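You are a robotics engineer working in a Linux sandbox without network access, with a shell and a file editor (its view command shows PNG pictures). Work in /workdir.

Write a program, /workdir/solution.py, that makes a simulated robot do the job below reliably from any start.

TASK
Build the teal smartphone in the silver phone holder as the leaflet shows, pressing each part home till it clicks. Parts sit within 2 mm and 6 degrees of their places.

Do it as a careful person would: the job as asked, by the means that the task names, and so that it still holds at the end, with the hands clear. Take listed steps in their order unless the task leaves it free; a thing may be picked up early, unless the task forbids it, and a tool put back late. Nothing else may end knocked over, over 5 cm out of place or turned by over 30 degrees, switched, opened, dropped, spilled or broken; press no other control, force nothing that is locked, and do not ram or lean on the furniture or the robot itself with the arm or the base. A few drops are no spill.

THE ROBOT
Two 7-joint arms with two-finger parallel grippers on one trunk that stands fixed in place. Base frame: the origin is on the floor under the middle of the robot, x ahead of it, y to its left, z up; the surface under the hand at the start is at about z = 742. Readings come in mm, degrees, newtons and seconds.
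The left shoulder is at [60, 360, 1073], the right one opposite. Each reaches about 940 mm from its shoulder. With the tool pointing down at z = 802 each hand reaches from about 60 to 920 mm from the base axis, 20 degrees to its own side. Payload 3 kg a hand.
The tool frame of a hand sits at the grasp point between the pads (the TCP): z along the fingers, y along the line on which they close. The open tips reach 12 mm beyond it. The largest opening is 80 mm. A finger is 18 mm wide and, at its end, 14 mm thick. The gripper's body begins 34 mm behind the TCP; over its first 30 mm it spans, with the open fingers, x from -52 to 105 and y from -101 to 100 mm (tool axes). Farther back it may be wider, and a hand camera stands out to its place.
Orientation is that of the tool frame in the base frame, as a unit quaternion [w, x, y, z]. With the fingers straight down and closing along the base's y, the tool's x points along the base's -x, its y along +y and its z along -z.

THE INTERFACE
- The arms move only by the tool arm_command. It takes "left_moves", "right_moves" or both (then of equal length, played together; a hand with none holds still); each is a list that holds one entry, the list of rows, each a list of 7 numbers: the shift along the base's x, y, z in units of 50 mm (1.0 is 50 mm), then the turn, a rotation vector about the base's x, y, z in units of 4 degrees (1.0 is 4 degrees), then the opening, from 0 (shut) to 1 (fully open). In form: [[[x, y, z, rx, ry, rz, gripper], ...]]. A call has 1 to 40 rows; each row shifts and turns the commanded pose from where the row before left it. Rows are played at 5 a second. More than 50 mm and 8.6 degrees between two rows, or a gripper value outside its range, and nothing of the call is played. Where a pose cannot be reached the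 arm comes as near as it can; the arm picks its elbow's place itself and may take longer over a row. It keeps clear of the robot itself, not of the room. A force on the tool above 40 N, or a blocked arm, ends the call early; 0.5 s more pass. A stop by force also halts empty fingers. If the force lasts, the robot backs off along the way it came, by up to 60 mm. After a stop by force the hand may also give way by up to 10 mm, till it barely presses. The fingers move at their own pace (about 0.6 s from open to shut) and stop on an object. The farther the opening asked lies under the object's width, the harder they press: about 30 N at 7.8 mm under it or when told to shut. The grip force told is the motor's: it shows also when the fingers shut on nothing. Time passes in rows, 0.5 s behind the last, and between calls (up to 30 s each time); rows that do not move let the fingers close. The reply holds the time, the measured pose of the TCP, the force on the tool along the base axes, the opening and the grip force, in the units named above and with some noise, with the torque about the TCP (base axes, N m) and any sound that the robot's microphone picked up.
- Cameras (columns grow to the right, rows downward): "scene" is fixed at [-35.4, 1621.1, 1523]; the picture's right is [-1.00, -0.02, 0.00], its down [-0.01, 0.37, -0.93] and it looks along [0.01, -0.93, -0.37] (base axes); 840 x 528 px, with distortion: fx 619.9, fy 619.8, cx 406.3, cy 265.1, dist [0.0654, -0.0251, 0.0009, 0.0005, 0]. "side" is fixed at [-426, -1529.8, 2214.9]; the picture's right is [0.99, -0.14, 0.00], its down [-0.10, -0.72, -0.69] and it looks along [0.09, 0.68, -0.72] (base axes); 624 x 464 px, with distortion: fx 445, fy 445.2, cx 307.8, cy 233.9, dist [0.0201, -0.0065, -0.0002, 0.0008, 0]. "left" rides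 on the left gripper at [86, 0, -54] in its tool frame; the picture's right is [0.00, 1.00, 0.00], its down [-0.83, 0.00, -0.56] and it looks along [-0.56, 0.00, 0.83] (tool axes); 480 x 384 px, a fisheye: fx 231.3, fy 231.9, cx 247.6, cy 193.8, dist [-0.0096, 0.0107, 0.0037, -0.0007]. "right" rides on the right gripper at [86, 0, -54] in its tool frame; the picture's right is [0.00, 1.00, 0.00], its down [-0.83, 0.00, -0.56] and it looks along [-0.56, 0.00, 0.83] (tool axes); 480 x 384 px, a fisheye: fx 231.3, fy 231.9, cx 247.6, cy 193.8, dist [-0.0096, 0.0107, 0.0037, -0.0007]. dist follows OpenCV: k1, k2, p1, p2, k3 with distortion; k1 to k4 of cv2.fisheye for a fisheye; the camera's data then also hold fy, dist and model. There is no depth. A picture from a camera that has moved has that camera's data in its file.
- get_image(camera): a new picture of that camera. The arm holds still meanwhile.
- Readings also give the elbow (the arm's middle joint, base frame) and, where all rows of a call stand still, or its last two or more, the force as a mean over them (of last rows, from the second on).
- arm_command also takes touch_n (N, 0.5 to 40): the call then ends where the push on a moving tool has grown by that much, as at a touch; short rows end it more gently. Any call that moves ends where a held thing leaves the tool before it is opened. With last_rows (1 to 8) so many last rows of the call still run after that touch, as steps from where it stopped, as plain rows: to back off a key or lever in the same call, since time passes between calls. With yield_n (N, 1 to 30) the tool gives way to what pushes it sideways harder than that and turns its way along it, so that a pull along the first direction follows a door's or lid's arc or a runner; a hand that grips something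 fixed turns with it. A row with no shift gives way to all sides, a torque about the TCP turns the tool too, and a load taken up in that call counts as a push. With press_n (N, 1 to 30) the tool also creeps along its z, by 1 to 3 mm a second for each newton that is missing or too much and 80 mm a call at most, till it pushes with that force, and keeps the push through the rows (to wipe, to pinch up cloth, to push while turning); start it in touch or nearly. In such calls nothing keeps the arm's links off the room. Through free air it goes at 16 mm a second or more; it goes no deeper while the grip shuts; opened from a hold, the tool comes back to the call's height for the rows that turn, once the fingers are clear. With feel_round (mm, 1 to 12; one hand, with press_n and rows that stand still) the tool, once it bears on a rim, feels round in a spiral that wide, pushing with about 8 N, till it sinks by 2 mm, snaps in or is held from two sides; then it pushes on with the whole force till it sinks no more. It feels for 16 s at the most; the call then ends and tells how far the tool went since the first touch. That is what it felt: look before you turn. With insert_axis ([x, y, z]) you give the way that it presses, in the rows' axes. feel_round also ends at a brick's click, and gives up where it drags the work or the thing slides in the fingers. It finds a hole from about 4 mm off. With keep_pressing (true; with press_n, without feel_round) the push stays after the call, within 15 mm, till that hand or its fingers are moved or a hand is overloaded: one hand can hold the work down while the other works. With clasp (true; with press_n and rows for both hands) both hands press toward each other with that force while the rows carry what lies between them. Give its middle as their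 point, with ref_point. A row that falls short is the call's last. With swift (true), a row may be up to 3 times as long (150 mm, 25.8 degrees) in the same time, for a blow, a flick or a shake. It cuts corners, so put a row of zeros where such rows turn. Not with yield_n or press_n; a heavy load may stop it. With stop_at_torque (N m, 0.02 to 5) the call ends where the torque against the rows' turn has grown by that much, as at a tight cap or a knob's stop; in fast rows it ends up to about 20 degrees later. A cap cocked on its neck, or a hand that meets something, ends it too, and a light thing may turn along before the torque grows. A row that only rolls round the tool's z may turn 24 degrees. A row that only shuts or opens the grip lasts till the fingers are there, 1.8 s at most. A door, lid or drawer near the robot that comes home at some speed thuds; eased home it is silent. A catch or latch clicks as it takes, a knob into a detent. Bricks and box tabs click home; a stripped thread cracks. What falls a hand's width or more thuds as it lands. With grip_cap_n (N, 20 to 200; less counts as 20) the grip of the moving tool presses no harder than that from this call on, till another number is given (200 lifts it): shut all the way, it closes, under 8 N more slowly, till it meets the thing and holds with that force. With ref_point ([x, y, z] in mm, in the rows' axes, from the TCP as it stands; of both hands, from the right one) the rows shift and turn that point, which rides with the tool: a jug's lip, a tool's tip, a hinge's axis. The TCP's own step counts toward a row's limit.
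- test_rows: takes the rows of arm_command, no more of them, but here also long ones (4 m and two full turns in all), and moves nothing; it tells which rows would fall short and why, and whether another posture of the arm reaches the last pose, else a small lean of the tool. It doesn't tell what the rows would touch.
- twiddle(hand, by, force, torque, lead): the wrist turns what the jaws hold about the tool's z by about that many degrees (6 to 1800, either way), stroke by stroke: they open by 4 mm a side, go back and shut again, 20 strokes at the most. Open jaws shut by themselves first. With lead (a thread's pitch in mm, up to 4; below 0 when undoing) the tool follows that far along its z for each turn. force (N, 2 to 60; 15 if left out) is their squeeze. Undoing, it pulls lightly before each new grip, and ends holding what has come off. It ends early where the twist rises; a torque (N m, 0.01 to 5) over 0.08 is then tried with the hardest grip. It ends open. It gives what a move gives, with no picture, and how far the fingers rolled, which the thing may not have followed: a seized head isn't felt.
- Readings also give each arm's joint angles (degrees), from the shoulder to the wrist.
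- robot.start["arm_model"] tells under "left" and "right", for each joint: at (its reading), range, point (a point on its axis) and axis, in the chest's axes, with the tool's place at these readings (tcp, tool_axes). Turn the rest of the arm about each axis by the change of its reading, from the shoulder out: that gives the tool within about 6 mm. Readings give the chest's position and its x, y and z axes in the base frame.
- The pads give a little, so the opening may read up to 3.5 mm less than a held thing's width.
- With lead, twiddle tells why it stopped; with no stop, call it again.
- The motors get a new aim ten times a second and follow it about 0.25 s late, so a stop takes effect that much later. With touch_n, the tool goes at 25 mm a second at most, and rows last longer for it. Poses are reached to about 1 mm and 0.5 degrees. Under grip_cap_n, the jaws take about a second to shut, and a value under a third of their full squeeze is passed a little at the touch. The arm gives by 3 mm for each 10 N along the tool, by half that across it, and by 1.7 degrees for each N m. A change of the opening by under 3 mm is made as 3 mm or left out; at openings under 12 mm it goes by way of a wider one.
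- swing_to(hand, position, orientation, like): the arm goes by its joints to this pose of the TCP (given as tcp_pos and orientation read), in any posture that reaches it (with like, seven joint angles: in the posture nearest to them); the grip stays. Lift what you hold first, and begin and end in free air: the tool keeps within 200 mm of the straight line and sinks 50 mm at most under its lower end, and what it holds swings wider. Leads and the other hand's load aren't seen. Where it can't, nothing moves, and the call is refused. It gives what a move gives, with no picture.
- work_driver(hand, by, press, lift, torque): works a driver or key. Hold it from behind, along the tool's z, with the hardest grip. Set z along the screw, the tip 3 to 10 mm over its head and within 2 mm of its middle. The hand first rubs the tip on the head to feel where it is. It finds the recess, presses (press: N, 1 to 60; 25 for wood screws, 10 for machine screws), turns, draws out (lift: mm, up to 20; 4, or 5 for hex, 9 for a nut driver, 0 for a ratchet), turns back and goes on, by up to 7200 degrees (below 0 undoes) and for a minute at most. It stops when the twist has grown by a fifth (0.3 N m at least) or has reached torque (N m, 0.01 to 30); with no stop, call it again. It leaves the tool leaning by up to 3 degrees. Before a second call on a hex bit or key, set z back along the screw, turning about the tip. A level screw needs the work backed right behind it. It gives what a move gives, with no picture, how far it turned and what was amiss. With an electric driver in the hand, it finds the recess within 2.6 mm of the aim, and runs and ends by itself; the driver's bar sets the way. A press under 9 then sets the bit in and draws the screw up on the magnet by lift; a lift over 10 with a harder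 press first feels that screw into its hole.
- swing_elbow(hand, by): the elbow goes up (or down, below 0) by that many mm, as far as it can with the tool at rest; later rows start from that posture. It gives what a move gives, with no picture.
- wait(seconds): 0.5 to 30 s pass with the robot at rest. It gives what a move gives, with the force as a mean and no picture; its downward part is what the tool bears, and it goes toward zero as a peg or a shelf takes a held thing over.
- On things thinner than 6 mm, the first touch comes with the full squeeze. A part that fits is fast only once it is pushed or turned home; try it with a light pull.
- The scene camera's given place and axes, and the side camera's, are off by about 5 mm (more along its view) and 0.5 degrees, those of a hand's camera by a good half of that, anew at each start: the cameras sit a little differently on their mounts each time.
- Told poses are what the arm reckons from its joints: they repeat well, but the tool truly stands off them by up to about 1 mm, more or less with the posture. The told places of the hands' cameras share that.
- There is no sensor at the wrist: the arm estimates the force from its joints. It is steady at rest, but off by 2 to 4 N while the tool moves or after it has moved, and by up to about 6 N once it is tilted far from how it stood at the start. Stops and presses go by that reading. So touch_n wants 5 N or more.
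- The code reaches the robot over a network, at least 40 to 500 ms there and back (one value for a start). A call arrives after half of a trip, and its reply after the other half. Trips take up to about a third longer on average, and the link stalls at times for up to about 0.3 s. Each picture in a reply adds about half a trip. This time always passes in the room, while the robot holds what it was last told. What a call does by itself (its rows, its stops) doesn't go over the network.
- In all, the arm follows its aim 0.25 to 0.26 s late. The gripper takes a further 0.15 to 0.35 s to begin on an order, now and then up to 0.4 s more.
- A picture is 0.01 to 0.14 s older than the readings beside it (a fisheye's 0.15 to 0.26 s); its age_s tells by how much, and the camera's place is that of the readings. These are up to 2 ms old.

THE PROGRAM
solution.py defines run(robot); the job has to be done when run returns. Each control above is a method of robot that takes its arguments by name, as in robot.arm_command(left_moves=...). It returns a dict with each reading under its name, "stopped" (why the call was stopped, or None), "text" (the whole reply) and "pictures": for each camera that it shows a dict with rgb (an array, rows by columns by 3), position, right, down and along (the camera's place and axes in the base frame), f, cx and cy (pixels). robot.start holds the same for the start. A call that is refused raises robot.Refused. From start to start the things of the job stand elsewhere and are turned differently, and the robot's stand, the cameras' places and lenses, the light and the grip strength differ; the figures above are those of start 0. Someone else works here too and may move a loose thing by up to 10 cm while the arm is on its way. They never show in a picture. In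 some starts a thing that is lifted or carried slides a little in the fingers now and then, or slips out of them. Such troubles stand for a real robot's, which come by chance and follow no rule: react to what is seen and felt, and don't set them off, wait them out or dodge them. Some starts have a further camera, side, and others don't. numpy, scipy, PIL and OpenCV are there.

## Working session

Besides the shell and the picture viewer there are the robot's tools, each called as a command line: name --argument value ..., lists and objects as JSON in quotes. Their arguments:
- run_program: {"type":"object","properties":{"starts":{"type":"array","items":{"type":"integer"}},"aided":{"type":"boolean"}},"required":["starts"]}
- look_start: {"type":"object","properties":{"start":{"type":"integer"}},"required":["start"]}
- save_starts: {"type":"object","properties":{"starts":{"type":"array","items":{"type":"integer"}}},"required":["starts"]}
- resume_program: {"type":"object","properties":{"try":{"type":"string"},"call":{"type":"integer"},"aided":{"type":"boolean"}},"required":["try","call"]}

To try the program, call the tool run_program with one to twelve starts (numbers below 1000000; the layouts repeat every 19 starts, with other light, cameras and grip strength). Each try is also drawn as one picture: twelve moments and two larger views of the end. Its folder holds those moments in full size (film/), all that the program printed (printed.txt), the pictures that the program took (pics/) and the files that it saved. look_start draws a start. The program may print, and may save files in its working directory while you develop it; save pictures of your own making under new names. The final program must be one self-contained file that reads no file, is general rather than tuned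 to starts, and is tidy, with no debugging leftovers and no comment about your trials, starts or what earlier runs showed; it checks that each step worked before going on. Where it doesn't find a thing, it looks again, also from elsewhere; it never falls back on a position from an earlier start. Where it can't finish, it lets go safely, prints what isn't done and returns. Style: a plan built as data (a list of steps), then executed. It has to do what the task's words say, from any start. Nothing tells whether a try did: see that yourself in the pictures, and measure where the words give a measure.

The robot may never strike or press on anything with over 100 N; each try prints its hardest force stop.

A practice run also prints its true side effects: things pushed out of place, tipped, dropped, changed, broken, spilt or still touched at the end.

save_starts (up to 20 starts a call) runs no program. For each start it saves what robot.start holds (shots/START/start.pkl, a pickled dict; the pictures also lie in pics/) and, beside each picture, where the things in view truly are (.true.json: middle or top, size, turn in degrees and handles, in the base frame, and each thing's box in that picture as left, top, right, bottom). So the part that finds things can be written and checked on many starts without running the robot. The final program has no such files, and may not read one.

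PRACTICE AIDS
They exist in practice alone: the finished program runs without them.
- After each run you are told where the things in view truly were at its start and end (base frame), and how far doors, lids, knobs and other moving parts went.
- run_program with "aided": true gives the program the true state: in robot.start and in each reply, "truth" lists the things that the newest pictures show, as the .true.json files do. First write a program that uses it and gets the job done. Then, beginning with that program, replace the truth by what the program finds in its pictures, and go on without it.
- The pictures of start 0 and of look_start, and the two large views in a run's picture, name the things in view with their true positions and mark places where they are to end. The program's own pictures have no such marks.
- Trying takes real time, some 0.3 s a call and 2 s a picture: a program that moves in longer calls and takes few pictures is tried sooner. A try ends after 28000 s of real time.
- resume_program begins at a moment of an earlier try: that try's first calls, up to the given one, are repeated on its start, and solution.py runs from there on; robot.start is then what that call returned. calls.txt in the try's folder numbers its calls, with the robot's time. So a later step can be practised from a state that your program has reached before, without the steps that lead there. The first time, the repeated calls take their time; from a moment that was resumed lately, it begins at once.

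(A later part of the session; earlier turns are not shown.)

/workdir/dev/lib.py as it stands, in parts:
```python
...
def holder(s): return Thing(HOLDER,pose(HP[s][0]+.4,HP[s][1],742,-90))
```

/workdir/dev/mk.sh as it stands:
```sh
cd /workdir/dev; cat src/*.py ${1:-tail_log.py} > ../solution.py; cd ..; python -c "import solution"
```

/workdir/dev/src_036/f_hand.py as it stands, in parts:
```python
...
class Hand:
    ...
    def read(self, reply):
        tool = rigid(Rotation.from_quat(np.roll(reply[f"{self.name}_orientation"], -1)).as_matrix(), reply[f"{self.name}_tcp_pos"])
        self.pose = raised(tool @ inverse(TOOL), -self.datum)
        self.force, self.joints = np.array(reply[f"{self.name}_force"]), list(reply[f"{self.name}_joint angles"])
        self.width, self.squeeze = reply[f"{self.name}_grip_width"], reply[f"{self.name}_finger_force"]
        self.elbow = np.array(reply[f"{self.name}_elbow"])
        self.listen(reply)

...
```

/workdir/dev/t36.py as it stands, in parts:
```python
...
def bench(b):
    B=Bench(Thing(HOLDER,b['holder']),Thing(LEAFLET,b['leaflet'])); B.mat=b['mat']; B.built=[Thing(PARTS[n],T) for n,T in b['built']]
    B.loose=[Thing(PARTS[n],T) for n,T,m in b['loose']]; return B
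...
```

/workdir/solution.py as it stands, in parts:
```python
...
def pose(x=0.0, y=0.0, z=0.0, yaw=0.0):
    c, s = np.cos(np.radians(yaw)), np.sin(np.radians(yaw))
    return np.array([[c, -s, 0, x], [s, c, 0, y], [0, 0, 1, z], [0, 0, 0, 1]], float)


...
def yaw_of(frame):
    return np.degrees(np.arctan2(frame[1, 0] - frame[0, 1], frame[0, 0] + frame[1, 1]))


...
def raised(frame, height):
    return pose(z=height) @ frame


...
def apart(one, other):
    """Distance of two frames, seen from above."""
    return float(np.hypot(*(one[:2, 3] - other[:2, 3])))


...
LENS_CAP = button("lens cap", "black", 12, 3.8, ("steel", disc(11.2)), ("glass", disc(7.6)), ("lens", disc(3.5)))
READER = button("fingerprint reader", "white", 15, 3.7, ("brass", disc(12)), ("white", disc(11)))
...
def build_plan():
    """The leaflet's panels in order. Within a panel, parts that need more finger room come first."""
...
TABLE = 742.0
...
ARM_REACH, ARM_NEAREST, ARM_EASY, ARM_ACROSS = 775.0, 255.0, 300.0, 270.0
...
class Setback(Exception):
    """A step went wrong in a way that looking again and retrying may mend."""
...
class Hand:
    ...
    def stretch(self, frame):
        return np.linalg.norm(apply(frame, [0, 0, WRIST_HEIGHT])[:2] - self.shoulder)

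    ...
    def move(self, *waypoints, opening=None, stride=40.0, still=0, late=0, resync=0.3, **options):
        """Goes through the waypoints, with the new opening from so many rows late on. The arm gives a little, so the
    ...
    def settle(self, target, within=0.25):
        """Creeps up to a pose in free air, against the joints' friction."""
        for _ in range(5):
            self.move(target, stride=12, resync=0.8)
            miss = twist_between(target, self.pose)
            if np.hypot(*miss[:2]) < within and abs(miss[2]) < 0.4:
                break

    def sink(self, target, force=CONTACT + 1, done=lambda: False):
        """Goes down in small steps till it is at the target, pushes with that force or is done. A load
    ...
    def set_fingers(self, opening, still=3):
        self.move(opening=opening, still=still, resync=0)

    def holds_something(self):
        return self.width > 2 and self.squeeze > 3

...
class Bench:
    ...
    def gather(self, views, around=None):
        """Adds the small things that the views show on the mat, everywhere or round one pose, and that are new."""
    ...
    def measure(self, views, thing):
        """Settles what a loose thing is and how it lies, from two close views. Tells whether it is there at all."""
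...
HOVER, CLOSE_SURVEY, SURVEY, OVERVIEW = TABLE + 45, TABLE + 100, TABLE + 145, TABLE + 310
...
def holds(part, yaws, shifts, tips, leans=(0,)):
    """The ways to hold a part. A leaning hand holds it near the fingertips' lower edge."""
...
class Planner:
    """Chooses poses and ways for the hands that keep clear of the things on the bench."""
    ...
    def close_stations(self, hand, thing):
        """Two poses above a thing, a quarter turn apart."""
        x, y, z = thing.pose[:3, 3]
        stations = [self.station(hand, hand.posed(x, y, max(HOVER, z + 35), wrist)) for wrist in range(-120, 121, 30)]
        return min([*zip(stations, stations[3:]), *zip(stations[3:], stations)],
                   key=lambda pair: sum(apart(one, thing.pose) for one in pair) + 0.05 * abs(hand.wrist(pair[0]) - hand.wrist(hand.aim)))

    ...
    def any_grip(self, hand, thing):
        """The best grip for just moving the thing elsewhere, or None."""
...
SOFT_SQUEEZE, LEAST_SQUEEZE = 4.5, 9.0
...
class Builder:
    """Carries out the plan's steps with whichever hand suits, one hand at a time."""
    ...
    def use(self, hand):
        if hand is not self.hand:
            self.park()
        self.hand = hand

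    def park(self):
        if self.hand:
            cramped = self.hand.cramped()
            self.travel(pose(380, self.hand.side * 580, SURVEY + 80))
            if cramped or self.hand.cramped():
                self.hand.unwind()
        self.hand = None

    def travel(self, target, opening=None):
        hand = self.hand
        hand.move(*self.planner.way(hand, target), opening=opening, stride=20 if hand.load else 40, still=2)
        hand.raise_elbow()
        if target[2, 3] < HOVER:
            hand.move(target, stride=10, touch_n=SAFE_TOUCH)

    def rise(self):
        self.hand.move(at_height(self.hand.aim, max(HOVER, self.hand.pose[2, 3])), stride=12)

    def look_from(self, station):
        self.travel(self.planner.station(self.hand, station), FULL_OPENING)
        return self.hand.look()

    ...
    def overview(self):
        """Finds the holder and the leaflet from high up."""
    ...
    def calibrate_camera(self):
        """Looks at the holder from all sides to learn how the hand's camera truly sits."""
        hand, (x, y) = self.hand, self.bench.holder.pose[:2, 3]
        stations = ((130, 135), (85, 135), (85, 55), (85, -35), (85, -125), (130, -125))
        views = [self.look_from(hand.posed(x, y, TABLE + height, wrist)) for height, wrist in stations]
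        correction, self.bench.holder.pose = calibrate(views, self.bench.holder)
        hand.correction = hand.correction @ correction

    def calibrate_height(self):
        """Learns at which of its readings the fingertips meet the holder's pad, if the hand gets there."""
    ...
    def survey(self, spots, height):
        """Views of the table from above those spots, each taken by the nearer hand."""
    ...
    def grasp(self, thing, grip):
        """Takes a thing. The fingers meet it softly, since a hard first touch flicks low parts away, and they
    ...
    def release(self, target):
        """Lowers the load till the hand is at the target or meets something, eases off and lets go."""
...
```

```bash
cd /workdir/dev; cat > t42.py <<'E'
import glob,re,sys,collections
rows=[]
for f in sorted(glob.glob('/workdir/runs/0[34]*/events.txt')):
    r=f.split('/')[-2]
    if int(r[:3])<int(sys.argv[1]): continue
    L=open(f).read().split('\n')
    for i,l in enumerate(L):
        if ' pick ' not in l: continue
        j=i+1; sinks=[]
        while ' sink ' in L[j] or ' heard' in L[j] or 'empty' in L[j]:
            if ' sink ' in L[j]: sinks.append(L[j])
            j+=1
        m=[x for x in L[max(i-3,0):i] if 'measure' in x]
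        rows.append((r,l,sinks,L[j],m[-1] if m else ''))
c=collections.Counter()
for r,l,s,o,m in rows:
    ok='held' in o; feel=len(s)>1
    c[(feel,feel and 'sink  xy' in s[-1],ok)]+=1
    if feel or not ok:
        print(r,re.sub(r'seatyaw \S+','',l.split('pick ')[1]),'|',m.split('] (')[-1][:38] if '] (' in m else '','|',' '.join(s[0].split('xy')[0].split()[-2:]) if s else '','|',s[-1].split('xy')[0].split()[-1] if feel else '','|',o[4:60])
print(c)
E
python t42.py 34
```

```text
034_start21 earpiece cost 4.4 hold [0.0, 6.0, 0.4, -90.0, 0.0]  15.0 23.0 | [493.0, 2.0], 742.0, -83.0, 0) | 4.2/3 4.2/6 | sink |  held w 14.1 24.6
034_start21 radio shield cost 9.9 hold [3.7, -3.7, 4.1, -45.0, 24.0]  19.1 27.1 | [869.0, -408.0], 742.0, 98.0, 0) | 4.3/5 4.3/7 | sink |  ! grasp the fingers did not close on it squarely ([871.
034_start26 main camera cost 7.6 hold [-6.4, 0.0, 6.8, -0.0, 45.0]  13.0 21.0 | [450.0, -332.0], 742.0, -115.0, 0) | 3.9/0 3.8/6 | -0.2/1 |  held w 12.4 16.6
034_start26 loudspeaker cost 8.0 hold [0.0, 6.4, 6.8, -90.0, 45.0]  17.0 25.0 | [491.0, -209.0], 742.0, -143.0, 0) | 3.9/4 3.8/10 | sink |   held w 16.4 17.8
034_start26 loudspeaker cost 7.6 hold [0.0, 6.4, 6.8, -90.0, 45.0]  17.0 25.0 | [478.0, -267.0], 742.0, -20.0, 180) | 3.9/3 3.8/7 | sink |   held w 16.4 17.9
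034_start26 lens cap cost 3.9 hold [-5.8, 1.6, 0.4, 165.0, 0.0]  12.0 20.0 | [343.0, -134.0], 742.0, -101.0, 0) | 4.5/2 4.5/8 | -0.5/1 |   held w 11.0 15.1
034_start26 fingerprint reader cost 7.9 hold [6.1, 1.6, 6.8, -165.0, 45.0]  15.0 23.0 |  | 4.1/4 4.1/6 | sink |   held w 13.7 17.9
034_start26 fingerprint reader cost 7.6 hold [3.2, -5.5, 6.8, 120.0, 45.0]  15.0 23.0 | [435.0, -184.0], 742.0, -154.0, 180) | 3.9/4 3.9/6 | -0.1/3 |   held w 13.7 15.3
034_start33 earpiece cost 9.5 hold [0.0, 6.4, 6.8, -90.0, 45.0]  15.0 23.0 | [429.0, -230.0], 742.0, -147.0, 0) | 3.9/2 3.9/6 | -0.4/-0 |  held w 13.9 23.3
034_start33 earpiece cost 7.9 hold [0.0, 6.4, 6.8, -90.0, 45.0]  15.0 23.0 | [422.0, 160.0], 742.0, -53.0, 180) | 4.6/2 4.0/5 | -0.4/1 |  held w 14.2 23.5
034_start33 wide camera cost 7.6 hold [-6.4, 0.0, 6.8, -0.0, 45.0]  11.0 19.0 | [482.0, -274.0], 742.0, -49.0, 0) | 3.6/4 3.6/8 | -0.3/2 |  held w 10.2 23.5
034_start33 wide camera cost 7.6 hold [-6.4, 0.0, 6.8, -0.0, 45.0]  11.0 19.0 | [538.0, -247.0], 742.0, -26.0, 180) | 4.1/4 4.1/9 | sink |  held w 10.2 22.9
034_start33 wide camera cost 7.6 hold [0.0, 6.4, 6.8, -90.0, 45.0]  11.0 19.0 | [533.0, -260.0], 742.0, -31.0, 90) | 3.9/5 4.0/12 | sink |   held w 10.2 23.3
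034_start33 headphone port cost 8.3 hold [-0.0, -6.4, 6.8, 90.0, 45.0]  13.0 21.0 | [569.0, -150.0], 742.0, -68.0, 0) | 3.9/2 4.0/7 | sink |   held w 11.9 21.7
034_start33 headphone port cost 7.7 hold [0.0, 6.4, 6.8, -90.0, 45.0]  13.0 21.0 | [557.0, -218.0], 742.0, 61.0, 90) | 3.9/4 3.9/6 | sink |   held w 12.2 21.2
034_start33 headphone port cost 7.6 hold [0.0, 6.4, 6.8, -90.0, 45.0]  13.0 21.0 | [533.0, -259.0], 742.0, -122.0, 180) | 4.1/4 4.1/8 | -0.4/-0 |   held w 11.9 23.6
034_start40 radio shield cost 10.0 hold [-3.7, -3.7, 4.1, -135.0, 24.0]  19.1 27.1 | [869.0, -408.0], 742.0, 98.0, 0) | 4.3/4 4.3/6 | sink |  held w 16.4 32.4
034_start41 processor shield cost 5.4 hold [4.2, -4.2, 1.7, -45.0, 8.0]  21.2 29.2 | [614.0, -16.0], 742.0, -99.0, 0) | 4.1/5 4.1/8 | sink |  held w 18.9 32.1
034_start41 processor shield cost 9.6 hold [0.0, 6.4, 6.8, -90.0, 45.0]  16.0 24.0 | [525.0, 36.0], 742.0, -95.0, 0) | 4.1/2 4.1/6 | sink |  held w 15.2 15.8
034_start41 processor shield cost 8.7 hold [0.0, 6.4, 6.8, -90.0, 45.0]  16.0 24.0 | [473.0, 38.0], 742.0, -80.0, 180) | 4.1/3 4.1/6 | sink |  held w 14.9 15.3
034_start41 loudspeaker cost 8.6 hold [0.0, 6.4, 6.8, -90.0, 45.0]  17.0 25.0 | [490.0, -200.0], 742.0, 112.0, 0) | 4.2/4 4.2/8 | sink |   held w 16.4 16.0
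034_start41 loudspeaker cost 7.6 hold [0.0, 6.4, 6.8, -90.0, 45.0]  17.0 25.0 | [460.0, -241.0], 742.0, 153.0, 180) | 4.2/3 4.3/6 | sink |   held w 16.4 16.0
034_start41 fingerprint reader cost 7.6 hold [-1.6, -6.1, 6.8, 75.0, 45.0]  15.0 23.0 | [640.0, -339.0], 742.0, -131.0, 0) | 4.1/2 4.1/6 | sink |   held w 13.6 13.1
034_start41 fingerprint reader cost 7.9 hold [-6.1, 1.6, 6.8, -15.0, 45.0]  15.0 23.0 | [598.0, -221.0], 742.0, 70.0, 180) | sink 4.0/6 | -0.3/-1 |   held w 13.6 15.0
034_start47 radio shield cost 9.7 hold [0.0, 6.4, 6.8, -90.0, 45.0]  14.0 22.0 | [620.0, -100.0], 742.0, -129.0, 0) | 4.0/2 4.1/5 | -0.4/1 |  held w 13.2 11.5
034_start47 radio shield cost 8.7 hold [0.0, 6.4, 6.8, -90.0, 45.0]  14.0 22.0 | [597.0, -110.0], 742.0, 25.0, 180) | 4.0/5 3.9/10 | sink |  held w 13.2 12.5
034_start47 wide camera cost 8.4 hold [0.0, 6.4, 6.8, -90.0, 45.0]  11.0 19.0 | [619.0, -81.0], 742.0, -64.0, 0) | 3.7/4 3.7/11 | sink |  held w 10.5 14.0
034_start47 wide camera cost 9.3 hold [0.0, 6.4, 6.8, -90.0, 45.0]  11.0 19.0 | [615.0, -102.0], 742.0, -11.0, 90) | 3.8/4 3.8/6 | sink |  held w 10.5 13.3
034_start47 headphone port cost 3.2 hold [-0.0, -5.7, 2.9, -90.0, 16.0]  13.0 21.0 | [811.0, -36.0], 742.0, 17.0, 0) | 4.1/5 4.2/7 | sink |   held w 12.3 12.4
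034_start47 headphone port cost 8.9 hold [-0.0, -6.4, 6.8, 90.0, 45.0]  13.0 21.0 | [622.0, -85.0], 742.0, 115.0, 0) | 3.7/5 3.7/9 | sink |   held w 12.3 11.9
034_start49 radio shield cost 8.6 hold [0.0, 6.4, 6.8, -90.0, 45.0]  14.0 22.0 | [559.0, -129.0], 742.0, -65.0, 0) | 4.4/5 4.4/11 | sink |  held w 12.9 22.4
034_start49 radio shield cost 9.5 hold [0.0, 6.4, 6.8, -90.0, 45.0]  14.0 22.0 | [613.0, 71.0], 742.0, 173.0, 90) | 4.1/4 4.0/7 | sink |  held w 13.3 24.3
034_start49 wide camera cost 8.3 hold [0.0, 6.4, 6.8, -90.0, 45.0]  11.0 19.0 | [578.0, -130.0], 742.0, 114.0, 0) | 4.4/5 4.4/10 | sink |   held w 10.4 22.1
034_start49 headphone port cost 9.7 hold [-0.0, -6.4, 6.8, 90.0, 45.0]  13.0 21.0 | [676.0, -148.0], 742.0, -19.0, 0) | 4.5/4 4.5/10 | sink |   held w 12.1 20.4
034_start52 processor shield cost 7.9 hold [0.0, 6.4, 6.8, -90.0, 45.0]  16.0 24.0 | [581.0, -301.0], 742.0, 39.0, 0) | 4.1/3 4.1/8 | sink |  held w 15.0 18.4
034_start52 processor shield cost 7.7 hold [0.0, 6.4, 6.8, -90.0, 45.0]  16.0 24.0 | [447.0, 168.0], 742.0, 95.0, 90) | 5.0/1 4.6/5 | -0.4/-0 |  held w 15.4 22.2
034_start52 processor shield cost 8.3 hold [0.0, 6.4, 6.8, -90.0, 45.0]  16.0 24.0 | [462.0, 192.0], 742.0, 53.0, 180) | 4.6/3 4.6/8 | sink |  held w 15.4 18.3
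034_start52 loudspeaker cost 9.0 hold [0.0, 6.4, 6.8, -90.0, 45.0]  17.0 25.0 | [590.0, -130.0], 742.0, 24.0, 0) | 4.3/0 4.2/8 | sink |   held w 16.3 18.1
034_start52 loudspeaker cost 7.7 hold [0.0, 6.4, 6.8, -90.0, 45.0]  17.0 25.0 | [542.0, -234.0], 742.0, 142.0, 180) | 4.0/3 4.0/9 | sink |   held w 16.3 21.9
034_start52 loudspeaker cost 7.6 hold [0.0, 6.4, 6.8, -90.0, 45.0]  17.0 25.0 | [518.0, -284.0], 742.0, 148.0, 90) | 4.2/4 4.2/6 | sink |   held w 16.3 22.1
034_start52 lens cap cost 8.1 hold [-4.5, 4.5, 6.8, -45.0, 45.0]  12.0 20.0 | [588.0, -132.0], 742.0, -134.0, 0) | 4.0/5 4.0/10 | sink |   held w 10.9 16.3
034_start52 lens cap cost 7.6 hold [1.6, -6.1, 6.8, 105.0, 45.0]  12.0 20.0 | [583.0, -199.0], 742.0, -54.0, 180) | 4.2/4 4.1/8 | sink |   held w 10.6 17.6
035_start116 radio shield cost 9.8 hold [4.3, -4.3, 4.1, -45.0, 24.0]  19.1 27.1 | [869.0, -408.0], 742.0, 98.0, 0) | 4.1/3 4.0/6 | sink |  held w 17.0 13.1
035_start21 radio shield cost 10.0 hold [4.3, -4.3, 4.1, -45.0, 24.0]  19.1 27.1 | [869.0, -408.0], 742.0, 98.0, 0) | 3.9/5 3.9/8 | sink |  held w 17.1 16.6
035_start21 headphone port cost 4.3 hold [-5.2, 3.0, 0.4, -30.0, 0.0]  14.8 22.8 | [604.0, -598.0], 742.0, -41.0, 0) | 4.1/2 3.9/7 | sink |  held w 12.8 16.6
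035_start3 processor shield cost 3.9 hold [4.7, -4.7, 1.7, -45.0, 8.0]  21.2 29.2 | [614.0, -15.0], 742.0, -99.0, 0) | 4.2/3 4.1/5 | sink |  held w 19.0 14.5
035_start34 lens cap cost 3.2 hold [6.2, 1.7, 2.9, 15.0, 16.0]  12.0 20.0 | [801.0, -26.0], 742.0, -132.0, 0) | 4.3/2 4.3/6 | sink |  held w 10.4 20.0
035_start59 radio shield cost 9.3 hold [4.3, -4.3, 4.1, -45.0, 24.0]  19.1 27.1 | [869.0, -408.0], 742.0, 98.0, 0) | 4.0/4 4.0/7 | sink |  held w 17.1 12.3
035_start59 earpiece cost 4.7 hold [0.0, 6.0, 0.4, 90.0, 0.0]  15.0 23.0 | [493.0, 2.0], 742.0, -83.0, 0) | 3.7/3 3.7/6 | -0.3/1 |  held w 14.1 18.7
035_start78 headphone port cost 4.1 hold [-5.2, 3.0, 0.4, -30.0, 0.0]  14.8 22.8 | [604.0, -598.0], 742.0, -41.0, 0) | 4.0/5 4.0/9 | sink |  held w 13.0 9.8
035_start78 earpiece cost 4.7 hold [0.0, 6.0, 0.4, 90.0, 0.0]  15.0 23.0 | [493.0, 2.0], 742.0, -83.0, 0) | 3.8/2 3.7/6 | -0.2/-1 |  held w 14.2 13.1
035_start97 headphone port cost 5.1 hold [-5.2, 3.0, 0.4, -30.0, 0.0]  14.8 22.8 | [604.0, -598.0], 742.0, -41.0, 0) | 4.2/2 4.2/5 | -0.3/1 |  held w 12.6 18.8
036_start58 fingerprint reader cost 0.5 hold [0.0, 0.0, 1.3, -15.0, 0.0]  15.0 23.0 | [657.0, 39.0], 742.0, 65.0, 0) | 1.4/1 0.1/1 |  |   ! move the right hand was stopped: stopped in row 1 (r
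036_start60 processor shield cost 4.4 hold [4.7, -4.7, 1.7, -45.0, 8.0]  21.2 29.2 | [614.0, -15.0], 742.0, -99.0, 0) | 4.2/5 4.2/9 | sink |  held w 19.2 16.9
036_start61 lens cap cost -0.2 hold [-1.5, -2.6, 0.4, 60.0, 0.0]  12.0 20.0 | [328.0, -445.0], 740.0, 72.0, 0) | 2.2/3 2.2/8 | sink |   held w 10.5 17.1
036_start62 processor shield cost -0.2 hold [0.0, 3.0, 0.4, -90.0, 0.0]  16.0 24.0 | [325.0, -223.0], 740.0, -98.0, 0) | 4.0/5 4.1/10 | sink |  held w 15.2 16.2
036_start67 headphone port cost 1.7 hold [0.0, 6.0, 0.4, -90.0, 0.0]  7.0 15.0 | [330.0, -300.0], 740.0, 115.0, 10) | 3.9/4 3.8/8 | -0.3/-0 |  held w 6.1 19.1
036_start97 earpiece cost 5.0 hold [0.0, 6.0, 0.4, -90.0, 0.0]  15.0 23.0 | [493.0, 2.0], 742.0, -83.0, 0) | 3.9/3 3.9/6 | sink |  held w 14.0 22.8
036_start97 radio shield cost 10.0 hold [4.3, -4.3, 4.1, -45.0, 24.0]  19.1 27.1 | [869.0, -409.0], 742.0, 98.0, 0) | 3.8/4 3.8/6 | sink |  held w 16.9 14.8
036_start97 headphone port cost 4.2 hold [-5.2, 3.0, 0.4, -30.0, 0.0]  14.8 22.8 | [604.0, -598.0], 742.0, -41.0, 0) | 4.2/2 3.8/5 | -0.3/2 |   held w 12.6 19.1
036_start97 lens cap cost 0.8 hold [-3.0, -5.2, 0.4, 60.0, 0.0]  12.0 20.0 | [481.0, -423.0], 739.0, 23.0, 13) | 4.0/2 4.0/6 | -0.1/1 |   held w 10.8 19.3
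037_start123 headphone port cost 3.3 hold [6.5, 0.0, 2.9, 0.0, 16.0]  13.0 21.0 | [811.0, -36.0], 742.0, 17.0, 0) | 3.8/2 3.8/6 | -0.1/2 |   held w 12.2 14.6
037_start129 lens cap cost 3.8 hold [6.2, 1.7, 2.9, 15.0, 16.0]  12.0 20.0 | [801.0, -26.0], 742.0, -132.0, 0) | 4.2/4 4.2/7 | sink |   held w 10.9 15.2
037_start130 wide camera cost 0.1 hold [0.0, 0.0, 1.3, 0.0, 0.0]  11.0 19.0 | [532.0, -483.0], 742.0, -75.0, 0) | 0.5/-0 -0.5/-0 |  |  ! grasp the fingers did not close on it squarely ([532.
037_start131 lens cap cost 0.2 hold [-5.2, -3.0, 0.4, 30.0, 0.0]  12.0 20.0 | [431.0, -285.0], 739.0, -134.0, 12) | 3.9/4 3.8/7 | -0.2/1 |   held w 10.4 15.3
037_start135 earpiece cost 4.9 hold [0.0, 6.0, 0.4, -90.0, 0.0]  15.0 23.0 | [493.0, 2.0], 742.0, -83.0, 0) | 4.1/4 4.0/7 | -0.4/0 |  held w 14.0 18.2
037_start135 radio shield cost 21.8 hold [4.3, -4.3, 4.1, -45.0, 24.0]  19.1 23.1 | [869.0, -408.0], 742.0, 98.0, 0) | 3.9/5 3.9/7 | sink |  held w 17.2 11.4
037_start135 headphone port cost 4.3 hold [-5.2, 3.0, 0.4, -30.0, 0.0]  14.8 22.8 | [604.0, -598.0], 742.0, -41.0, 0) | 4.0/3 4.0/6 | sink |   held w 12.9 10.6
037_start135 lens cap cost 8.0 hold [-1.6, -6.1, 6.8, 75.0, 45.0]  12.0 20.0 | [750.0, -484.0], 742.0, 119.0, 180) | 3.9/4 3.9/8 | sink |   held w 10.9 16.7
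037_start135 lens cap cost 0.4 hold [-5.8, 1.6, 0.4, -15.0, 0.0]  12.0 20.0 | [481.0, -423.0], 739.0, 23.0, 13) | 2.1/4 2.1/9 | sink |   ! move the right hand was stopped: stopped in row 1 (r
037_start143 headphone port cost 2.1 hold [4.2, 4.2, 0.4, -135.0, 0.0]  14.1 22.1 | [330.0, -300.0], 740.0, 115.0, 10) | 3.3/2 3.3/6 | sink |   ! grasp the fingers did not close on it squarely ([324
037_start143 headphone port cost 0.5 hold [0.0, 6.0, 0.4, -90.0, 0.0]  7.0 15.0 | [329.0, -301.0], 740.0, 74.0, 10) | 3.4/2 3.4/8 | -0.1/0 |   held w 6.4 21.4
037_start154 earpiece cost 4.3 hold [0.0, 6.0, 0.4, -90.0, 0.0]  15.0 23.0 | [493.0, 2.0], 742.0, -83.0, 0) | 4.2/4 4.1/7 | sink |  ! move the right hand was stopped: stopped in row 1 (ri
037_start154 earpiece cost 5.0 hold [0.0, 3.0, 0.4, -90.0, 0.0]  15.0 23.0 | [493.0, 3.0], 742.0, -83.0, 0) | 4.1/3 4.1/8 | sink |  held w 14.3 13.1
037_start154 radio shield cost 9.7 hold [4.3, -4.3, 4.1, -45.0, 24.0]  19.1 27.1 | [869.0, -408.0], 742.0, 98.0, 0) | 4.0/5 3.9/8 | sink |  held w 17.2 9.2
037_start154 headphone port cost 4.2 hold [-5.2, 3.0, 0.4, -30.0, 0.0]  14.8 22.8 | [604.0, -598.0], 742.0, -41.0, 0) | 4.1/4 4.1/8 | sink |   held w 13.0 10.8
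037_start154 lens cap cost 0.1 hold [0.0, 6.0, 0.4, -90.0, 0.0]  12.0 20.0 | [481.0, -423.0], 739.0, 23.0, 13) | 4.1/4 4.0/6 | sink |   held w 10.7 14.2
037_start78 earpiece cost 4.6 hold [0.0, 6.0, 0.4, -90.0, 0.0]  15.0 23.0 | [493.0, 2.0], 742.0, -83.0, 0) | 3.9/3 3.9/7 | sink |  held w 14.2 12.7
037_start78 radio shield cost 9.8 hold [4.3, -4.3, 4.1, -45.0, 24.0]  19.1 27.1 | [869.0, -408.0], 742.0, 98.0, 0) | 3.8/4 3.8/6 | sink |  held w 17.2 10.4
037_start78 headphone port cost 4.2 hold [-5.2, 3.0, 0.4, -30.0, 0.0]  14.8 22.8 | [604.0, -598.0], 742.0, -41.0, 0) | 3.8/4 3.8/5 | sink |   held w 13.0 11.1
037_start78 lens cap cost 0.1 hold [-6.0, 0.0, 0.4, 0.0, 0.0]  12.0 20.0 | [481.0, -423.0], 739.0, 23.0, 13) | 1.8/4 1.8/9 | sink |   held w 10.8 13.2
Counter({(False, False, True): 604, (True, True, True): 55, (True, False, True): 20, (True, True, False): 4, (False, False, False): 2})
```

```bash
cd /workdir/dev; cat x5.py; cat > x6.py <<'E'
def truth_of(b,names,near=None):
    tr=[t for t in LOG[-1]['truth'] or [] if t['name'] in names]
    return min(tr,key=lambda t:np.hypot(*(np.array(t['centre'][:2])-near[:2,3]))) if tr else None
def xgrasp(self,thing,grip,mode):
    hand, target = self.hand, thing.pose @ grip.hold
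    above = raised(target, thing.part.handle.top - grip.hold[2, 3] + 2.5)
    self.travel(raised(above, 3), grip.opening); hand.settle(above)
    STATE['ph']='feel'
    target = raised(target, min(hand.sink(raised(target, -0.4 - 4)) - 4, 1.2)); zc=hand.pose[2,3]; STATE['zc']=zc
    if mode=='graze': hand.move(raised(hand.aim, 3), resync=0)
    else:
        target=raised(target,0.4); hand.move(raised(target,2.5),resync=0)
    STATE['ph']='sink'
    hand.sink(target); STATE['gap']=hand.pose[2,3]-zc; STATE['ph']='close'
    hand.set_fingers(grip.width - SOFT_SQUEEZE)
    STATE['ph']='check'
    if not hand.holds_something() or not -3.5 < hand.width - grip.width < 0.8: raise Setback('not held')
    hand.load, hand.grip = thing, grip
def _run(robot):
    b=Builder(robot); b.bench=b.overview(); b.planner=Planner(b.bench)
    for b.hand in b.hands: b.park()
    b.use(b.hands[1]); b.calibrate_camera(); b.calibrate_height(); hand=b.hand
    hx,hy=b.bench.holder.pose[:2,3]
    views=b.survey(np.array([hx,hy])+[(-130,-360),(20,-360),(160,-360),(160,-180),(20,-180),(-130,-180),(-130,-30)],SURVEY); hand=b.hands[1]; b.use(hand)
    edge=round((hx-30)/50)*50+30-195
    b.bench.mat=np.float32([[edge,hy-415],[edge+530,hy-415],[edge+530,hy+415],[edge,hy+415]]).reshape(-1,1,2)
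    b.bench.gather(views); STATE['stepobj']=build_plan()[0]
    rng=np.random.default_rng(int(abs(hy*1000))%100000); R=[]
    others=[t for t in b.bench.loose]
    ys=[y for y in np.arange(hy-330,hy-20,10) if all(np.hypot(t.pose[0,3]-edge,t.pose[1,3]-y)>60 for t in others) and hand.stretch(pose(edge,y))>ARM_NEAREST+25]
    queue=[t for t in others if t.part in (LENS_CAP,READER) and hand.stretch(t.pose)<740]; queue.sort(key=lambda t:t.part is READER)
    y0=ys[len(ys)//2] if ys else hy-150
    def place(thing):
        x=edge+rng.uniform(-9,5); F=pose(x,y0+rng.uniform(-5,5),TABLE,0); hold=hand.grip.hold
        T=F@pose(yaw=-yaw_of(hold))@hold
        hand.move(raised(hand.pose,6),stride=5)
        if apart(T,hand.pose)>40: b.rise(); b.travel(raised(T,8))
        hand.move(raised(T,5),stride=10); b.release(raised(T,0.5))
    while queue and time.time()-T0<2100:
        thing=queue[0]; rec=None
        try:
            b.bench.loose=[t for t in b.bench.loose if t is thing or apart(t.pose,thing.pose)>12]
            if thing not in b.bench.loose: b.bench.loose.append(thing)
            thing.merits={}; part=thing.part
            ok=b.bench.measure([b.look_from(s) for s in b.planner.close_stations(hand,thing)],thing)
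            tr=truth_of(b,[part.name],thing.pose)
            if R and 'moved' not in R[-1]: R[-1]['moved']=tr and round(float(np.hypot(*(np.array(tr['centre'][:2])-R[-1]['xy']))),1); R[-1]['tilt2']=tr and tr['tilt']
            if tr is None or tr['tilt']>45 or np.hypot(*(np.array(tr['centre'][:2])-thing.pose[:2,3]))>60:
                queue.pop(0); y0+=40*(-1)**len(queue); continue
            if not ok or np.hypot(*(np.array(tr['centre'][:2])-thing.pose[:2,3]))>3: thing.pose=pose(*tr['centre'][:2],TABLE); continue
            if abs(thing.pose[0,3]-edge)>14:
                b.grasp(thing,b.planner.any_grip(hand,thing)); place(thing); continue
            thing.pose=pose(*thing.pose[:3,3]); shift=rng.choice([0,3,6]); mode=rng.choice(['graze','gap'])
            grip=holds(part,[0],[-shift],[0.4])[0]._replace(opening=part.handle.width+8)
            rec=dict(part=part.name[:4],d=round(tr['centre'][0]-edge),tilt=tr['tilt'],foot=tr['foot_top_z'],shift=int(shift),mode=str(mode),xy=np.array(tr['centre'][:2]),err=(thing.pose[:2,3]-tr['centre'][:2]).round(1).tolist())
            STATE['zc']=STATE['gap']=np.nan; R.append(rec)
            xgrasp(b,thing,grip,mode); rec.update(out='ok',w=hand.width,sq=hand.squeeze,zc=STATE['zc'],gap=STATE['gap'],moved=0); STATE['ph']='place'
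            place(thing)
        except Setback as e:
            if rec is not None and 'out' not in rec: rec.update(out=STATE['ph']+(' stop' if 'limit' in str(e) else ' miss'),w=hand.width,sq=hand.squeeze,zc=STATE['zc'],gap=STATE['gap'])
            elif rec is not None: rec['later']=str(e)[40:90]
            hand.load=None
            for _ in range(3):
                try: hand.set_fingers(25); b.rise(); break
                except Setback: pass
    pickle.dump(R,open('R.pkl','wb')); LOG.clear(); print(len(R),Counter(r.get('out') for r in R))
E
cat tail_log.py x6.py > /tmp/t.py; sh mk.sh /tmp/t.py; python -c "import ast;ast.parse(open('/workdir/solution.py').read())"
```

```text
def _run(robot):
    b=Builder(robot); b.prepare(); plan=build_plan(); STATE['stepobj']=plan[0]; pl=b.planner; B=b.bench
    hard=[]
    for t in list(B.loose):
        if t.part.small:
            g=min((pl.any_grip(h,t) for h in b.hands),key=cost_of)
            if cost_of(g)>1.6: hard.append(t)
    for t in hard:
        out=[]
        for i in range(4):
            try:
                b.free_hand()
                if not b.examine(t): out.append('gone'); break
                out.append(sh(t.pose)); b.set_aside(t); out.append('ok'); break
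            except Setback as e: out.append(str(e)[:50])
        print(t.part.name,out)
    b.finish()
```

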